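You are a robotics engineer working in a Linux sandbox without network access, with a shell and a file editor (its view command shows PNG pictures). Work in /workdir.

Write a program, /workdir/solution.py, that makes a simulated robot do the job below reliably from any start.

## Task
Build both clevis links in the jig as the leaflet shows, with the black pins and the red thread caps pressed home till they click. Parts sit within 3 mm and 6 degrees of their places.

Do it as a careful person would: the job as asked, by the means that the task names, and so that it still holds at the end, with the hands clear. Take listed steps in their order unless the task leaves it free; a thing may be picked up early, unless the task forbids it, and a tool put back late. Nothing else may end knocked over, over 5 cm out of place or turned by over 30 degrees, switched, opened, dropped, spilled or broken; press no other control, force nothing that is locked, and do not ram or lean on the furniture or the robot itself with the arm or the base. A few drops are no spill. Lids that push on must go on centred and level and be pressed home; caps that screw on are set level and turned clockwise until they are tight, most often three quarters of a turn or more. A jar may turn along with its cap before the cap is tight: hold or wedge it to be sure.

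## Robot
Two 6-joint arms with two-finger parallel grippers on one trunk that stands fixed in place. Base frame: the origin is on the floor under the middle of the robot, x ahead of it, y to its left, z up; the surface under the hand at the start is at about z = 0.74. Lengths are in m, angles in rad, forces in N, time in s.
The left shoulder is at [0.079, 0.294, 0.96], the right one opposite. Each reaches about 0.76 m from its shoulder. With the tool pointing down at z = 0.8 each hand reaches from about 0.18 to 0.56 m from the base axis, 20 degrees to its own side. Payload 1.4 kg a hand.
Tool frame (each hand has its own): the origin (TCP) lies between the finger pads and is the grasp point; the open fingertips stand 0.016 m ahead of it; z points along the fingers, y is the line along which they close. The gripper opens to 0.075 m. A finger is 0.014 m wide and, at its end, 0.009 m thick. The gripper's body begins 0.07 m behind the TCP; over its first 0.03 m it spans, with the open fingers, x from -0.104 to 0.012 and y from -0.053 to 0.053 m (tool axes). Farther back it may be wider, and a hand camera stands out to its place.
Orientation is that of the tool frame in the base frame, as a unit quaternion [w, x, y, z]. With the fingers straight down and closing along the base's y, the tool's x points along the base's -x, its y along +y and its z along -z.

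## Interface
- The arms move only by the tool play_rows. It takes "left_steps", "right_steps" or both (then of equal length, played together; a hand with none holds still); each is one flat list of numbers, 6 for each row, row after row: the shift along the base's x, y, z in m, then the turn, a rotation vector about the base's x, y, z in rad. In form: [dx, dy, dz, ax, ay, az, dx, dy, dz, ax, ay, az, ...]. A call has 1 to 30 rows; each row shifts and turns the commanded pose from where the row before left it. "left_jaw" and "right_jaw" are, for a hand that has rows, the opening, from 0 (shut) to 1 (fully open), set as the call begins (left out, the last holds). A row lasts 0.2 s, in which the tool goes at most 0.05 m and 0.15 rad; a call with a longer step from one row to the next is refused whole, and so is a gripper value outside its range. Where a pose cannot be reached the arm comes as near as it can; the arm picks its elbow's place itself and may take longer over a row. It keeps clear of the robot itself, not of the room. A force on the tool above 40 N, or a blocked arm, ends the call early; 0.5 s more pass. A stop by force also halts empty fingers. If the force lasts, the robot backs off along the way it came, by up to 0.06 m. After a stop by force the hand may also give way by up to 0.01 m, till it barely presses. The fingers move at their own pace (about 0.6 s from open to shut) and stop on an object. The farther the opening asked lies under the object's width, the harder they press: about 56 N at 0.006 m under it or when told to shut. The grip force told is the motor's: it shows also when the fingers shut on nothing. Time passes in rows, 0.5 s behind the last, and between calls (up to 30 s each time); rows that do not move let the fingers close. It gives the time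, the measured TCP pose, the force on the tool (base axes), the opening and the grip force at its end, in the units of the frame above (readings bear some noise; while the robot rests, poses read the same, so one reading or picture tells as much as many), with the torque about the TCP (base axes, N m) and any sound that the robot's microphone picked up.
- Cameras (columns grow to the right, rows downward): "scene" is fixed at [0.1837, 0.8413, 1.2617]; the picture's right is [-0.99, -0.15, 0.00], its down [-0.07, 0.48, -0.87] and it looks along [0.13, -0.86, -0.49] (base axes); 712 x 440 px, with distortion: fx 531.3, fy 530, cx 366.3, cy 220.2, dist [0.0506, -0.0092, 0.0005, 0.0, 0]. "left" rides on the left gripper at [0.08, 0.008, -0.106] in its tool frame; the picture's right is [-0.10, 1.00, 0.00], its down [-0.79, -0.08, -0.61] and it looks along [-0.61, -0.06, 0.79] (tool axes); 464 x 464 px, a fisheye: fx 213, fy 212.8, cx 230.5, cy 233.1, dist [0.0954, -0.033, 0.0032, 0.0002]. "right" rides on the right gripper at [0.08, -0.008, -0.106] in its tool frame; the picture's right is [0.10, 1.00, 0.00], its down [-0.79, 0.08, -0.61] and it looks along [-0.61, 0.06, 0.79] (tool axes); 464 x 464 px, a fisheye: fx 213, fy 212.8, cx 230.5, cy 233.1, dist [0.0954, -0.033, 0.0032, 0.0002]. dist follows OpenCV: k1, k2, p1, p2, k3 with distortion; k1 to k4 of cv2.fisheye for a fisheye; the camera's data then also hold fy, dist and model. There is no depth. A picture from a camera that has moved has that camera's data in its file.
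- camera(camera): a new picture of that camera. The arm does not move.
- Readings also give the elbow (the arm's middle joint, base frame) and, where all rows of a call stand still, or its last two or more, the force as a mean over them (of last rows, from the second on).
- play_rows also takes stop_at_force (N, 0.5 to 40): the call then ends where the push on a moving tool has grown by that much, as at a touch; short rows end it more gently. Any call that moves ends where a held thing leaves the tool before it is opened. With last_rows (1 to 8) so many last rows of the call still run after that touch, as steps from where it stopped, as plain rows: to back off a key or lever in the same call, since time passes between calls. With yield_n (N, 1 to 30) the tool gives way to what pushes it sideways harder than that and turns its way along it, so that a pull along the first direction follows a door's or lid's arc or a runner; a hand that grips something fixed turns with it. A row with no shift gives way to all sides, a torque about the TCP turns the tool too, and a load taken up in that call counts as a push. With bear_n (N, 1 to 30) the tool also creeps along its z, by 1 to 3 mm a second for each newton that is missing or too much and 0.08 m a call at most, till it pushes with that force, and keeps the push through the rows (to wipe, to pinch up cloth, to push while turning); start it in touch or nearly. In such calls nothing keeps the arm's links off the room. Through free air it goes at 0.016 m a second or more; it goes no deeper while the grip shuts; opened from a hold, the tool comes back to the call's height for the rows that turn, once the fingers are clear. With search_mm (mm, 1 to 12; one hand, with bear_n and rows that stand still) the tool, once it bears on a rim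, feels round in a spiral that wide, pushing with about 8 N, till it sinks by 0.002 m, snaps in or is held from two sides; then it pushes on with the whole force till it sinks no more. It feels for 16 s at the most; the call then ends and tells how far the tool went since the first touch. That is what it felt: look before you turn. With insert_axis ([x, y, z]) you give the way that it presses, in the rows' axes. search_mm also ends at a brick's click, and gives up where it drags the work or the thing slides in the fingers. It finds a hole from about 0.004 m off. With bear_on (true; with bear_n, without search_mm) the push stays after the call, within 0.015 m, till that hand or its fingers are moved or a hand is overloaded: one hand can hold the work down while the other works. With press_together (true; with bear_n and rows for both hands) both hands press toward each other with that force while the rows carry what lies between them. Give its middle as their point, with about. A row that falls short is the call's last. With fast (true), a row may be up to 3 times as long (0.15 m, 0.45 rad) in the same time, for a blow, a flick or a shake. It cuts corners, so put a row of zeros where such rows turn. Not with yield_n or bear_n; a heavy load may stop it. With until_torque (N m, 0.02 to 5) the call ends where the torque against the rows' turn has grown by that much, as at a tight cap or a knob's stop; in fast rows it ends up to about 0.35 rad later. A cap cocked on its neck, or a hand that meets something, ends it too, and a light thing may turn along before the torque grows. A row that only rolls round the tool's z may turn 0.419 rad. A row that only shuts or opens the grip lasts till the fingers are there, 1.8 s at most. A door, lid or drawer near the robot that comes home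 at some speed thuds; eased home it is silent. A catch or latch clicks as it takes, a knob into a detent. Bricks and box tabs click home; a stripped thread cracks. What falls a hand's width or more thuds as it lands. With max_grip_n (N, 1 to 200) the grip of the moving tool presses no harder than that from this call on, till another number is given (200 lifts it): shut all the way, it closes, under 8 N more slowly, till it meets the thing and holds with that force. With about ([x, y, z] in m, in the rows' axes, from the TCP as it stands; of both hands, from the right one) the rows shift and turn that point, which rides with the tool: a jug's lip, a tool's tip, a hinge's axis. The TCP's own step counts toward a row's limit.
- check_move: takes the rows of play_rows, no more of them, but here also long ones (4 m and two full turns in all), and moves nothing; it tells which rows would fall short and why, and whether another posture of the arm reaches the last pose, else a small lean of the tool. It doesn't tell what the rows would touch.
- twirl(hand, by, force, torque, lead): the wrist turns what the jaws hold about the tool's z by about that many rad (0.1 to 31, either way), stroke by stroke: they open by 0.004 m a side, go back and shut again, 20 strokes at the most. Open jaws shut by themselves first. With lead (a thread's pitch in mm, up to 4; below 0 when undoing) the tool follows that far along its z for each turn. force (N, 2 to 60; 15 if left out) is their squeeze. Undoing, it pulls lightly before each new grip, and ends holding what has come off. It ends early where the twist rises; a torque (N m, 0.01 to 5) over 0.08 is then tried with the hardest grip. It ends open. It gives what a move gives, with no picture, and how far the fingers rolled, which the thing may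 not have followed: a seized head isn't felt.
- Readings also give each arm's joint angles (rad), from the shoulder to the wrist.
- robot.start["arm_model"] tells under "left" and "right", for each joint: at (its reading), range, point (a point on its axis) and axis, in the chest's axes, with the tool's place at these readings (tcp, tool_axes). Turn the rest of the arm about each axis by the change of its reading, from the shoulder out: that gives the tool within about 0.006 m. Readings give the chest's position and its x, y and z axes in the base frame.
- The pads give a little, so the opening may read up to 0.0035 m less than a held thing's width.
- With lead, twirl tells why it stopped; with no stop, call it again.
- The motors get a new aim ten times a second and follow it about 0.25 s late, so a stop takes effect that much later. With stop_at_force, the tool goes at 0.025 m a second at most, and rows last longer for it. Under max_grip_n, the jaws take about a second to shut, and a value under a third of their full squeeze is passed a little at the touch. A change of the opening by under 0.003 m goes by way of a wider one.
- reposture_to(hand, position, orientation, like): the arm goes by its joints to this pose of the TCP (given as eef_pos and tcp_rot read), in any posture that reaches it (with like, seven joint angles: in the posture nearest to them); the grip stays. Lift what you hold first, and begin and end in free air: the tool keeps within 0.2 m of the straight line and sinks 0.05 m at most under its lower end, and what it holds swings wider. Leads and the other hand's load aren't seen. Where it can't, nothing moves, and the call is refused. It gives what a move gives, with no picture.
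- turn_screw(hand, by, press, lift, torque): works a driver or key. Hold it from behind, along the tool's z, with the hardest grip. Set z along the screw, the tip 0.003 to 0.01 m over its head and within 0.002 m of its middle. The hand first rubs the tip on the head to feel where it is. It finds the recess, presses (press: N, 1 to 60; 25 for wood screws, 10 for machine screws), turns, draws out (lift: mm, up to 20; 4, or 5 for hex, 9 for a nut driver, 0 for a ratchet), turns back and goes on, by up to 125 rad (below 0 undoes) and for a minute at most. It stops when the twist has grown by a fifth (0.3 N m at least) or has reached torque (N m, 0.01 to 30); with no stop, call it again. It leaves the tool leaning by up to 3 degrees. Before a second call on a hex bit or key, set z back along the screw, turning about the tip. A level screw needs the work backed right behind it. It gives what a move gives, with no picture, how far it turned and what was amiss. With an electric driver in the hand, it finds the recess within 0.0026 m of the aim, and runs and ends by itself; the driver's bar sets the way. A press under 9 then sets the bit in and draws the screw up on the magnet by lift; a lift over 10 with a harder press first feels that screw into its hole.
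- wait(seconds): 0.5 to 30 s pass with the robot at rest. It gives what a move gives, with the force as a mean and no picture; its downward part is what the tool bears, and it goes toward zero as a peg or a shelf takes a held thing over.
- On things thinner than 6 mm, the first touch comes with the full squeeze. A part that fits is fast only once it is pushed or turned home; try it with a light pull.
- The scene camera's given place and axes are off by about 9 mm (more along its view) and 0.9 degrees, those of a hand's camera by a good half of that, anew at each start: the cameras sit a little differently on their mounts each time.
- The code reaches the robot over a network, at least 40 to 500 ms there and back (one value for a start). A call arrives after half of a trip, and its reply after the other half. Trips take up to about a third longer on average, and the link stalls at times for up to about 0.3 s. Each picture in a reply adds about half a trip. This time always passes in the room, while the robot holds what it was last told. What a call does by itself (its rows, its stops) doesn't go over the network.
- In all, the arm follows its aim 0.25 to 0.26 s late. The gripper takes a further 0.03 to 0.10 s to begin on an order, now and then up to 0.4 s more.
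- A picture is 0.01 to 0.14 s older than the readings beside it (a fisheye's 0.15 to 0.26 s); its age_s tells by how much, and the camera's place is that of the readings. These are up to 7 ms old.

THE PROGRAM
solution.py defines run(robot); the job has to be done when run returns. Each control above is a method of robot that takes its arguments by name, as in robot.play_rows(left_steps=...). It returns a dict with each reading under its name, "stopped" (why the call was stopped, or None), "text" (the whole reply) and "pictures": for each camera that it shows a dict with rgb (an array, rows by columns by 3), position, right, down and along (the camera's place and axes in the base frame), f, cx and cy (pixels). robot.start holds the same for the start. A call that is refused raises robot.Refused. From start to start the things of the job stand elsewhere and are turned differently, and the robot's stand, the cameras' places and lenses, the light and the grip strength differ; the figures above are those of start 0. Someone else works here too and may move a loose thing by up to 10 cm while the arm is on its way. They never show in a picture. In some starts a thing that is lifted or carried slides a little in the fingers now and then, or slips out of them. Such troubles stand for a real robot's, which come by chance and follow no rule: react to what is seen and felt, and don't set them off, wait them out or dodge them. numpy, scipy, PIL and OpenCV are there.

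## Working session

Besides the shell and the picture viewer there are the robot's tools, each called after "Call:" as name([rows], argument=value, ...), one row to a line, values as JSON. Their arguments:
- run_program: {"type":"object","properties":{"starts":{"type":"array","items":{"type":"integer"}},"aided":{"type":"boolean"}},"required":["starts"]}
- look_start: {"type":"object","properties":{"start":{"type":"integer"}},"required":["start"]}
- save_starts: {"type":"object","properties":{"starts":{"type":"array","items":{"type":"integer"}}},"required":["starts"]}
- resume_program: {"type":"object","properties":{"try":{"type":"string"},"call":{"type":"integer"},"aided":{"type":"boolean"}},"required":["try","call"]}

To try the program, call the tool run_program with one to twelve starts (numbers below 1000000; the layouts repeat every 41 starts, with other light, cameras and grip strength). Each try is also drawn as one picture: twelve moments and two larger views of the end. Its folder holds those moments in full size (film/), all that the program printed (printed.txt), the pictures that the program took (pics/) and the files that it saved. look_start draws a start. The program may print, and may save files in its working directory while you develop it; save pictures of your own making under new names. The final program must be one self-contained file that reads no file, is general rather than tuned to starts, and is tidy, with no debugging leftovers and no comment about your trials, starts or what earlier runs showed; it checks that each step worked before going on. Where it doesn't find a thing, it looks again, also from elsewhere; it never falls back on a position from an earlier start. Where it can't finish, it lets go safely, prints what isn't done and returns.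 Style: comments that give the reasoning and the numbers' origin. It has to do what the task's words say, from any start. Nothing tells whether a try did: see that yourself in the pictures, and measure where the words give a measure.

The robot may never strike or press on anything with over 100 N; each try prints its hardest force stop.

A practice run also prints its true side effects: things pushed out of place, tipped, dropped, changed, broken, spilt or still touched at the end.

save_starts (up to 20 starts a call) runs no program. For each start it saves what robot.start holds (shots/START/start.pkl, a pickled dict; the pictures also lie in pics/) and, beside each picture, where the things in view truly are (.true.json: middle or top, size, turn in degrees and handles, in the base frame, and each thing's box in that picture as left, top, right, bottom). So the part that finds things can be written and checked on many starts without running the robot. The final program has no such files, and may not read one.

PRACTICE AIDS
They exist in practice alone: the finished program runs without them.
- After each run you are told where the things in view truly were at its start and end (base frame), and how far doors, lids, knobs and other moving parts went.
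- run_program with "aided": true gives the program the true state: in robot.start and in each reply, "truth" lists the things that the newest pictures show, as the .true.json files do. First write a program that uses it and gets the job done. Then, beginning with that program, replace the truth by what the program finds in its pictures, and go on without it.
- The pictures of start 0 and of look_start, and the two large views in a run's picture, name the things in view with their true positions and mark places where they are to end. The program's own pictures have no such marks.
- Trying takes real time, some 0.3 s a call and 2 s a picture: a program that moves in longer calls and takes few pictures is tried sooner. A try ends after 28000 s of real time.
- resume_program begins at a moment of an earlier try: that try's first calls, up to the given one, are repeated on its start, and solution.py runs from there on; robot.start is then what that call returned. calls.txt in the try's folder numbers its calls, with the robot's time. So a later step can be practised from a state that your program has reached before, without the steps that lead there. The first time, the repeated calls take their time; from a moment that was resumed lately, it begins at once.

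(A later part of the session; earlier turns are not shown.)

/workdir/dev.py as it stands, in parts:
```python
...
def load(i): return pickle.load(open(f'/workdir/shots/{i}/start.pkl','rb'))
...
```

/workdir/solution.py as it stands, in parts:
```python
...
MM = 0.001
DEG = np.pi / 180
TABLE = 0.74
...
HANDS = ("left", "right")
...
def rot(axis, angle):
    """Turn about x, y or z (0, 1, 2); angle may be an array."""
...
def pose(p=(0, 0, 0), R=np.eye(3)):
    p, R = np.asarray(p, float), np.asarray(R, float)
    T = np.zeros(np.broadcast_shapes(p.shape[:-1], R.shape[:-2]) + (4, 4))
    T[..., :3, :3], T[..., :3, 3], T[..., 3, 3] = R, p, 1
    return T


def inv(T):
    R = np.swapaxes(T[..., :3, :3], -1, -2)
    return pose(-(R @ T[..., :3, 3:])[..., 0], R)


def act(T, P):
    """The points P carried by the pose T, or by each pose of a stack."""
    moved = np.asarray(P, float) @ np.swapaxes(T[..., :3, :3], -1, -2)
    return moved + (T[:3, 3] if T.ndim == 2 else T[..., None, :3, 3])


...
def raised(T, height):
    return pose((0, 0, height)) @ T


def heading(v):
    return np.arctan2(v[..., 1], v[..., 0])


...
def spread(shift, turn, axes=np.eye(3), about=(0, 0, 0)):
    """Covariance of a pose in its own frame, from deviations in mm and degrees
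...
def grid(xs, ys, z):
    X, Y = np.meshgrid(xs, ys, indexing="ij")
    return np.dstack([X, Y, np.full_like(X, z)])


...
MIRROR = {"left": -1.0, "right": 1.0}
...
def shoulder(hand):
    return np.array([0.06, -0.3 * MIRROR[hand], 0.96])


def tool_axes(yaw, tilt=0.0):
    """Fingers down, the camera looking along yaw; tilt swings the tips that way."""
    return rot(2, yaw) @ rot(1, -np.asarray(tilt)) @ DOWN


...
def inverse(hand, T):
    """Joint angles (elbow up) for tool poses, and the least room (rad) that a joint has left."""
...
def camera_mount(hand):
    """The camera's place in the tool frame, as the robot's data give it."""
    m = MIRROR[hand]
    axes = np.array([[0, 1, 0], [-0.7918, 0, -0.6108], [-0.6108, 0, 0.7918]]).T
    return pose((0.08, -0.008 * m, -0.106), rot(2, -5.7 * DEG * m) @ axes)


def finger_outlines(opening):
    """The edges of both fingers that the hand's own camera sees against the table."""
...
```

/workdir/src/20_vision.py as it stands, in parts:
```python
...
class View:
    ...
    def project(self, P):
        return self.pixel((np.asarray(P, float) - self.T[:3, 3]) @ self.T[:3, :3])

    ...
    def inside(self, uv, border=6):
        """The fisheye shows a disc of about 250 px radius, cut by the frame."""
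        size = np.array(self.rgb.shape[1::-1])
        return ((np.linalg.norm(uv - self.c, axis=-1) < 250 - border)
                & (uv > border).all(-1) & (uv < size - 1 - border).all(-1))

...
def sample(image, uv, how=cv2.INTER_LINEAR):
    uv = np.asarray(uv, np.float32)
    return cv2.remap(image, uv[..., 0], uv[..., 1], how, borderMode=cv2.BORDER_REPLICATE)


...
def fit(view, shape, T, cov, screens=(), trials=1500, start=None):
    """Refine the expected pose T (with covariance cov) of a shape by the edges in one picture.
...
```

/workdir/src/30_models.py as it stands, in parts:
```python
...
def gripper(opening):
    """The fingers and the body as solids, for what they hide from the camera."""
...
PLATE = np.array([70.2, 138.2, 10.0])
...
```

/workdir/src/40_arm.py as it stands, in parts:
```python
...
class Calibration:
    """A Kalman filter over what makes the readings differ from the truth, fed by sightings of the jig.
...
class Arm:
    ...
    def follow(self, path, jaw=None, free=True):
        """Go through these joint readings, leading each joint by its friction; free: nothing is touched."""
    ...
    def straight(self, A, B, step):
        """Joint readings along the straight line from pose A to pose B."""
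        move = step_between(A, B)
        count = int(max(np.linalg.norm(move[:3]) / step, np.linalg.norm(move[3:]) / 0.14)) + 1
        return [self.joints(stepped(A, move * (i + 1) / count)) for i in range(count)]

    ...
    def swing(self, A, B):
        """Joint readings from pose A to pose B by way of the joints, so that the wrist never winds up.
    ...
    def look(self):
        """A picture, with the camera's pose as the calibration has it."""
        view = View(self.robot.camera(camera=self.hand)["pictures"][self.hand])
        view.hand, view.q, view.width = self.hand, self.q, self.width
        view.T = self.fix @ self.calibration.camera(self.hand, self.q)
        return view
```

```bash
cd /workdir && cat >> src/20_vision.py <<'E'


def silhouette(view, shape, T):
    """A mask of the pixels that a shape covers."""
    mask = np.zeros(view.rgb.shape[:2], np.uint8)
    for corners in shape.corners:
        # The lens bends long edges, so points between the corners are drawn too.
        points = np.vstack([corners, ((corners[:, None] + corners) / 2).reshape(-1, 3)]) if len(corners) < 20 else corners
        hull = cv2.convexHull(np.round(view.project(act(T, points)) * 8).astype(np.int32))
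        cv2.fillConvexPoly(mask, hull, 1, shift=3)
    return mask
E
cat > src/50_scene.py <<'E'


# ---------------------------------------------------------------- the first look round

# Tool poses for the left hand (x, y, z, yaw, tilt) and its opening; the right hand mirrors them.
# Together they show the whole table within reach, and the jig with the wrist in many postures.
SURVEY = [(0.30, 0.36, 0.92, 0, -15, 0.02), (0.44, 0.34, 0.92, 0, 0, 0.075), (0.36, 0.26, 0.90, -85, 0, 0.075),
          (0.36, 0.10, 0.87, -100, 0, 0.02), (0.43, 0.12, 0.91, -25, 0, 0.075), (0.34, 0.04, 0.87, 30, -5, 0.02),
          (0.33, 0.12, 0.92, -10, -20, 0.02)]
PARKING = (0.27, 0.42, 0.96, 0, 0)


def own_side(hand, x, y, z, yaw, tilt):
    side = -MIRROR[hand]
    return pose((x, side * y, z), tool_axes(side * yaw * DEG, tilt * DEG))


def find_seat(hand, views):
    """The camera's true place on the hand, from the fingers' outlines at several openings."""
    mount = camera_mount(hand)
    # The given place is off by some 5 mm, more along the view, and by half a degree.
    T, cov = inv(mount), spread((5, 5, 9), 0.6, mount[:3, :3], mount[:3, 3])
    for view in views:
        view.T = np.eye(4)
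        found = fit(view, finger_outlines(view.width), T, cov, trials=3000)
        if found.match > 0.7:
            T, cov = found.T, found.cov + spread(0.1, 0.05)
    return inv(T), spread(0.3, 0.6, about=T[:3, 3])


def top_view(view, points):
    """The picture's colours at these points of the room, and where they are in plain sight."""
    uv = view.project(points)
    own = silhouette(view, gripper(view.width), view.tool)
    own[np.flatnonzero(own[:, 231])[0] + 10:] = 1
    own = cv2.dilate(own, np.ones((9, 9), np.uint8))
    return sample(view.rgb, uv), view.inside(uv, 10) & (sample(own, uv, cv2.INTER_NEAREST) == 0)


def rough_jig(views):
    """The jig's pose but for a half turn: where a dark oblong of its size lies on the bright table."""
    cell = 0.004
    xs, ys = np.arange(0.08, 0.70, cell), np.arange(-0.42, 0.46, cell)
    points = grid(xs, ys, TABLE + PLATE[2] * MM)
    dark, count = np.zeros(points.shape[:2], np.float32), np.full(points.shape[:2], 0.01, np.float32)
    for view in views:
        rgb, seen = top_view(view, points)
        grey = rgb.mean(-1)
        dark += seen * np.clip(4 - 6 * grey / np.percentile(grey[seen], 75), -1, 1)
        count += seen
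    best = (-1, None)
    local = grid(np.arange(-42, 43) * cell, np.arange(-42, 43) * cell, 0)
    for yaw in np.arange(-90, 90, 3) * DEG:
        beyond = (np.abs(local @ rot(2, yaw))[..., :2] - PLATE[:2] * MM).max(-1)
        inner, outer = (-0.02 < beyond) & (beyond < 0), (0 < beyond) & (beyond < 0.016)
        score = cv2.filter2D(dark / count, -1, inner / inner.sum() - outer / outer.sum())
        i = np.unravel_index(score.argmax(), score.shape)
        best = max(best, (score[i], pose(points[i], rot(2, yaw))), key=lambda entry: entry[0])
    return best[1]
E
cat > exp/e6.py <<'E'
import pickle,time
np.set_printoptions(precision=2,suppress=True,linewidth=170)
def fmt(x): return np.r_[x[:3]*1000,np.degrees(x[3:])]
class Rec:
    def __init__(s,r): s.r=r;s.start=r.start;s.pics=[]
    def play_rows(s,**k): s.last=s.r.play_rows(**k);return s.last
    def camera(s,camera):
        r=s.r.camera(camera=camera);s.pics.append(dict(pic=dict(r['pictures'][camera]),hand=camera,tag=s.tag,truth=r.get('truth'),read={k:v for k,v in s.last.items() if k not in('pictures','truth','text')}));return r
def run(robot):
    robot=Rec(robot);C=Calibration();A={h:Arm(robot,h,C) for h in HANDS};t0=time.time()
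    def travel(a,T,jaw=None,z=.90):
        P=a.pose();up=lambda T:raised(T,max(0,z-T[2,3]))
        path=(a.straight(P,up(P),.04) if P[2,3]<z-.02 else [])+a.swing(up(P),up(T))+(a.straight(up(T),T,.03) if T[2,3]<z-.002 else [])
        a.follow(path,jaw)
    try:
        order=sorted(HANDS,key=lambda h:abs(A[h].read[1,3]))
        for h in order[::-1]: travel(A[h],own_side(h,*PARKING))
        truth=list(robot.start['truth'])
        for h in HANDS:
            a=A[h]
            for s in SURVEY:
                robot.tag='survey';travel(a,own_side(h,*s[:5]),s[5],.87);a.look()
                truth+=[t for t in robot.pics[-1]['truth'] if t['centre'] not in [o['centre'] for o in truth]]
            done={}
            for t in truth:
                p=np.array(t['centre']);kind=t['name']+str(t['tilt']>45)+str(t['foot_top_z'][0]>.7405)
                if (p[1]>0.04)!=(h=='left') or done.get(kind,0)>=1 or p[0]<.26 or p[0]>.6: continue
                hd=heading(p-shoulder(h));n=0
                for dyaw,tilt,up in ((0,15,.055),(-70,0,.05),(70,10,.05),(0,40,.04))[:4 if 'fork' in kind or 'cap' in kind else 2]:
                    T=pose(p+[0,0,up],tool_axes(hd+dyaw*DEG,tilt*DEG))
                    if min(inverse(h,T)[1],inverse(h,raised(T,.04))[1])<.05: continue
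                    robot.tag=kind;travel(a,T,.04,.85);a.look();n+=1
                done[kind]=done.get(kind,0)+(n>0)
            travel(a,own_side(h,*PARKING))
    finally:
        pickle.dump(dict(pics=robot.pics,truth=truth),open('log.pkl','wb'));print('wall',time.time()-t0)
E
cat src/[1-5]*.py exp/e6.py > solution.py; python3 - <<'E'
exec(open('dev.py').read())
for s in SURVEY+[PARKING]: print(inverse('left',own_side('left',*s[:5])))
for i in range(41): s=load(i);print(i,np.round(s['left_eef_pos'],2),np.round(s['right_eef_pos'],2),end=' | ')
E
```

```text
(array([-0.18,  0.34,  1.75,  1.31,  1.62, -0.18]), np.float64(0.22241554020344556))
(array([-0.09,  0.62,  1.24,  1.27,  1.57, -0.09]), np.float64(0.26124197587122455))
(array([ 0.27,  0.21,  1.91,  1.02,  1.57, -1.21]), np.float64(0.5191822764843552))
(array([ 0.69,  0.48,  1.67,  0.99,  1.57, -1.05]), np.float64(0.5432555226585918))
(array([0.45, 0.77, 1.04, 1.33, 1.57, 0.01]), np.float64(0.20435388741349092))
(array([0.61, 0.58, 1.53, 1.07, 1.49, 1.13]), np.float64(0.4695151106613984))
(array([0.49, 0.7 , 1.23, 1.54, 1.46, 0.3 ]), np.float64(-0.005466300377293676))
(array([-0.44,  0.04,  1.87,  1.24,  1.57, -0.44]), np.float64(0.2987881319551824))
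0 [0.34 0.2  0.96] [ 0.32 -0.09  0.96] | 1 [0.3  0.14 0.96] [ 0.26 -0.47  0.99] | 2 [0.32 0.11 0.96] [ 0.37 -0.19  0.96] | 3 [0.28 0.44 0.99] [ 0.29 -0.16  1.01] | 4 [0.26 0.46 1.  ] [ 0.26 -0.46  0.99] | 5 [0.27 0.06 0.96] [ 0.24 -0.48  0.96] | 6 [0.3  0.13 0.96] [ 0.32 -0.1   0.96] | 7 [0.3  0.41 0.96] [ 0.32 -0.23  0.96] | 8 [0.31 0.13 0.96] [ 0.32 -0.11  0.96] | 9 [0.31 0.12 0.96] [ 0.3  -0.15  0.96] | 10 [0.26 0.46 1.02] [ 0.26 -0.47  0.99] | 11 [0.31 0.12 1.  ] [ 0.31 -0.13  0.96] | 12 [0.27 0.02 0.96] [ 0.35 -0.32  0.96] | 13 [0.27 0.06 0.99] [ 0.27 -0.19  1.03] | 14 [0.27 0.03 0.96] [ 0.28 -0.18  1.01] | 15 [0.32 0.09 0.96] [ 0.37 -0.25  0.96] | 16 [0.3  0.41 1.01] [ 0.33 -0.28  1.01] | 17 [0.31 0.12 0.96] [ 0.26 -0.46  0.96] | 18 [0.34 0.19 0.96] [ 0.32 -0.11  0.96] | 19 [0.26 0.46 0.96] [ 0.3  -0.13  0.96] | 20 [0.29 0.17 1.  ] [ 0.27 -0.45  1.02] | 21 [0.32 0.24 0.99] [ 0.27 -0.    0.96] | 22 [0.32 0.24 1.01] [ 0.29 -0.43  0.96] | 23 [0.32 0.23 0.96] [ 0.27 -0.01  0.96] | 24 [0.26 0.09 0.99] [ 0.25 -0.48  1.01] | 25 [0.29 0.16 1.02] [ 0.32 -0.09  0.96] | 26 [0.35 0.18 0.96] [ 0.26 -0.47  0.96] | 27 [0.32 0.23 0.96] [ 0.32 -0.11  0.98] | 28 [0.3  0.26 0.96] [ 0.32 -0.09  0.96] | 29 [0.33 0.23 0.99] [ 0.27 -0.05  0.96] | 30 [0.32 0.24 0.96] [ 0.27 -0.02  0.96] | 31 [0.28 0.44 1.01] [ 0.24 -0.48  0.96] | 32 [0.27 0.05 0.96] [ 0.29 -0.17  1.  ] | 33 [0.3  0.16 1.  ] [ 0.27 -0.44  0.96] | 34 [0.26 0.07 1.01] [ 0.35 -0.19  0.96] | 35 [0.36 0.27 0.96] [ 0.32 -0.09  0.96] | 36 [0.3  0.14 0.96] [ 0.31 -0.13  0.99] | 37 [0.27 0.06 0.99] [ 0.24 -0.49  1.02] | 38 [0.32 0.08 0.96] [ 0.34 -0.2   0.96] | 39 [0.31 0.13 1.01] [ 0.3  -0.15  0.96] | 40 [0.26 0.06 0.96] [ 0.3  -0.25  0.99] | 
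```

```bash
cd /workdir && sed -i 's/(0.33, 0.12, 0.92, -10, -20, 0.02)/(0.31, 0.14, 0.90, -10, -15, 0.02)/' src/50_scene.py && cat src/[1-5]*.py exp/e6.py > solution.py
```

```text
(no output)
```

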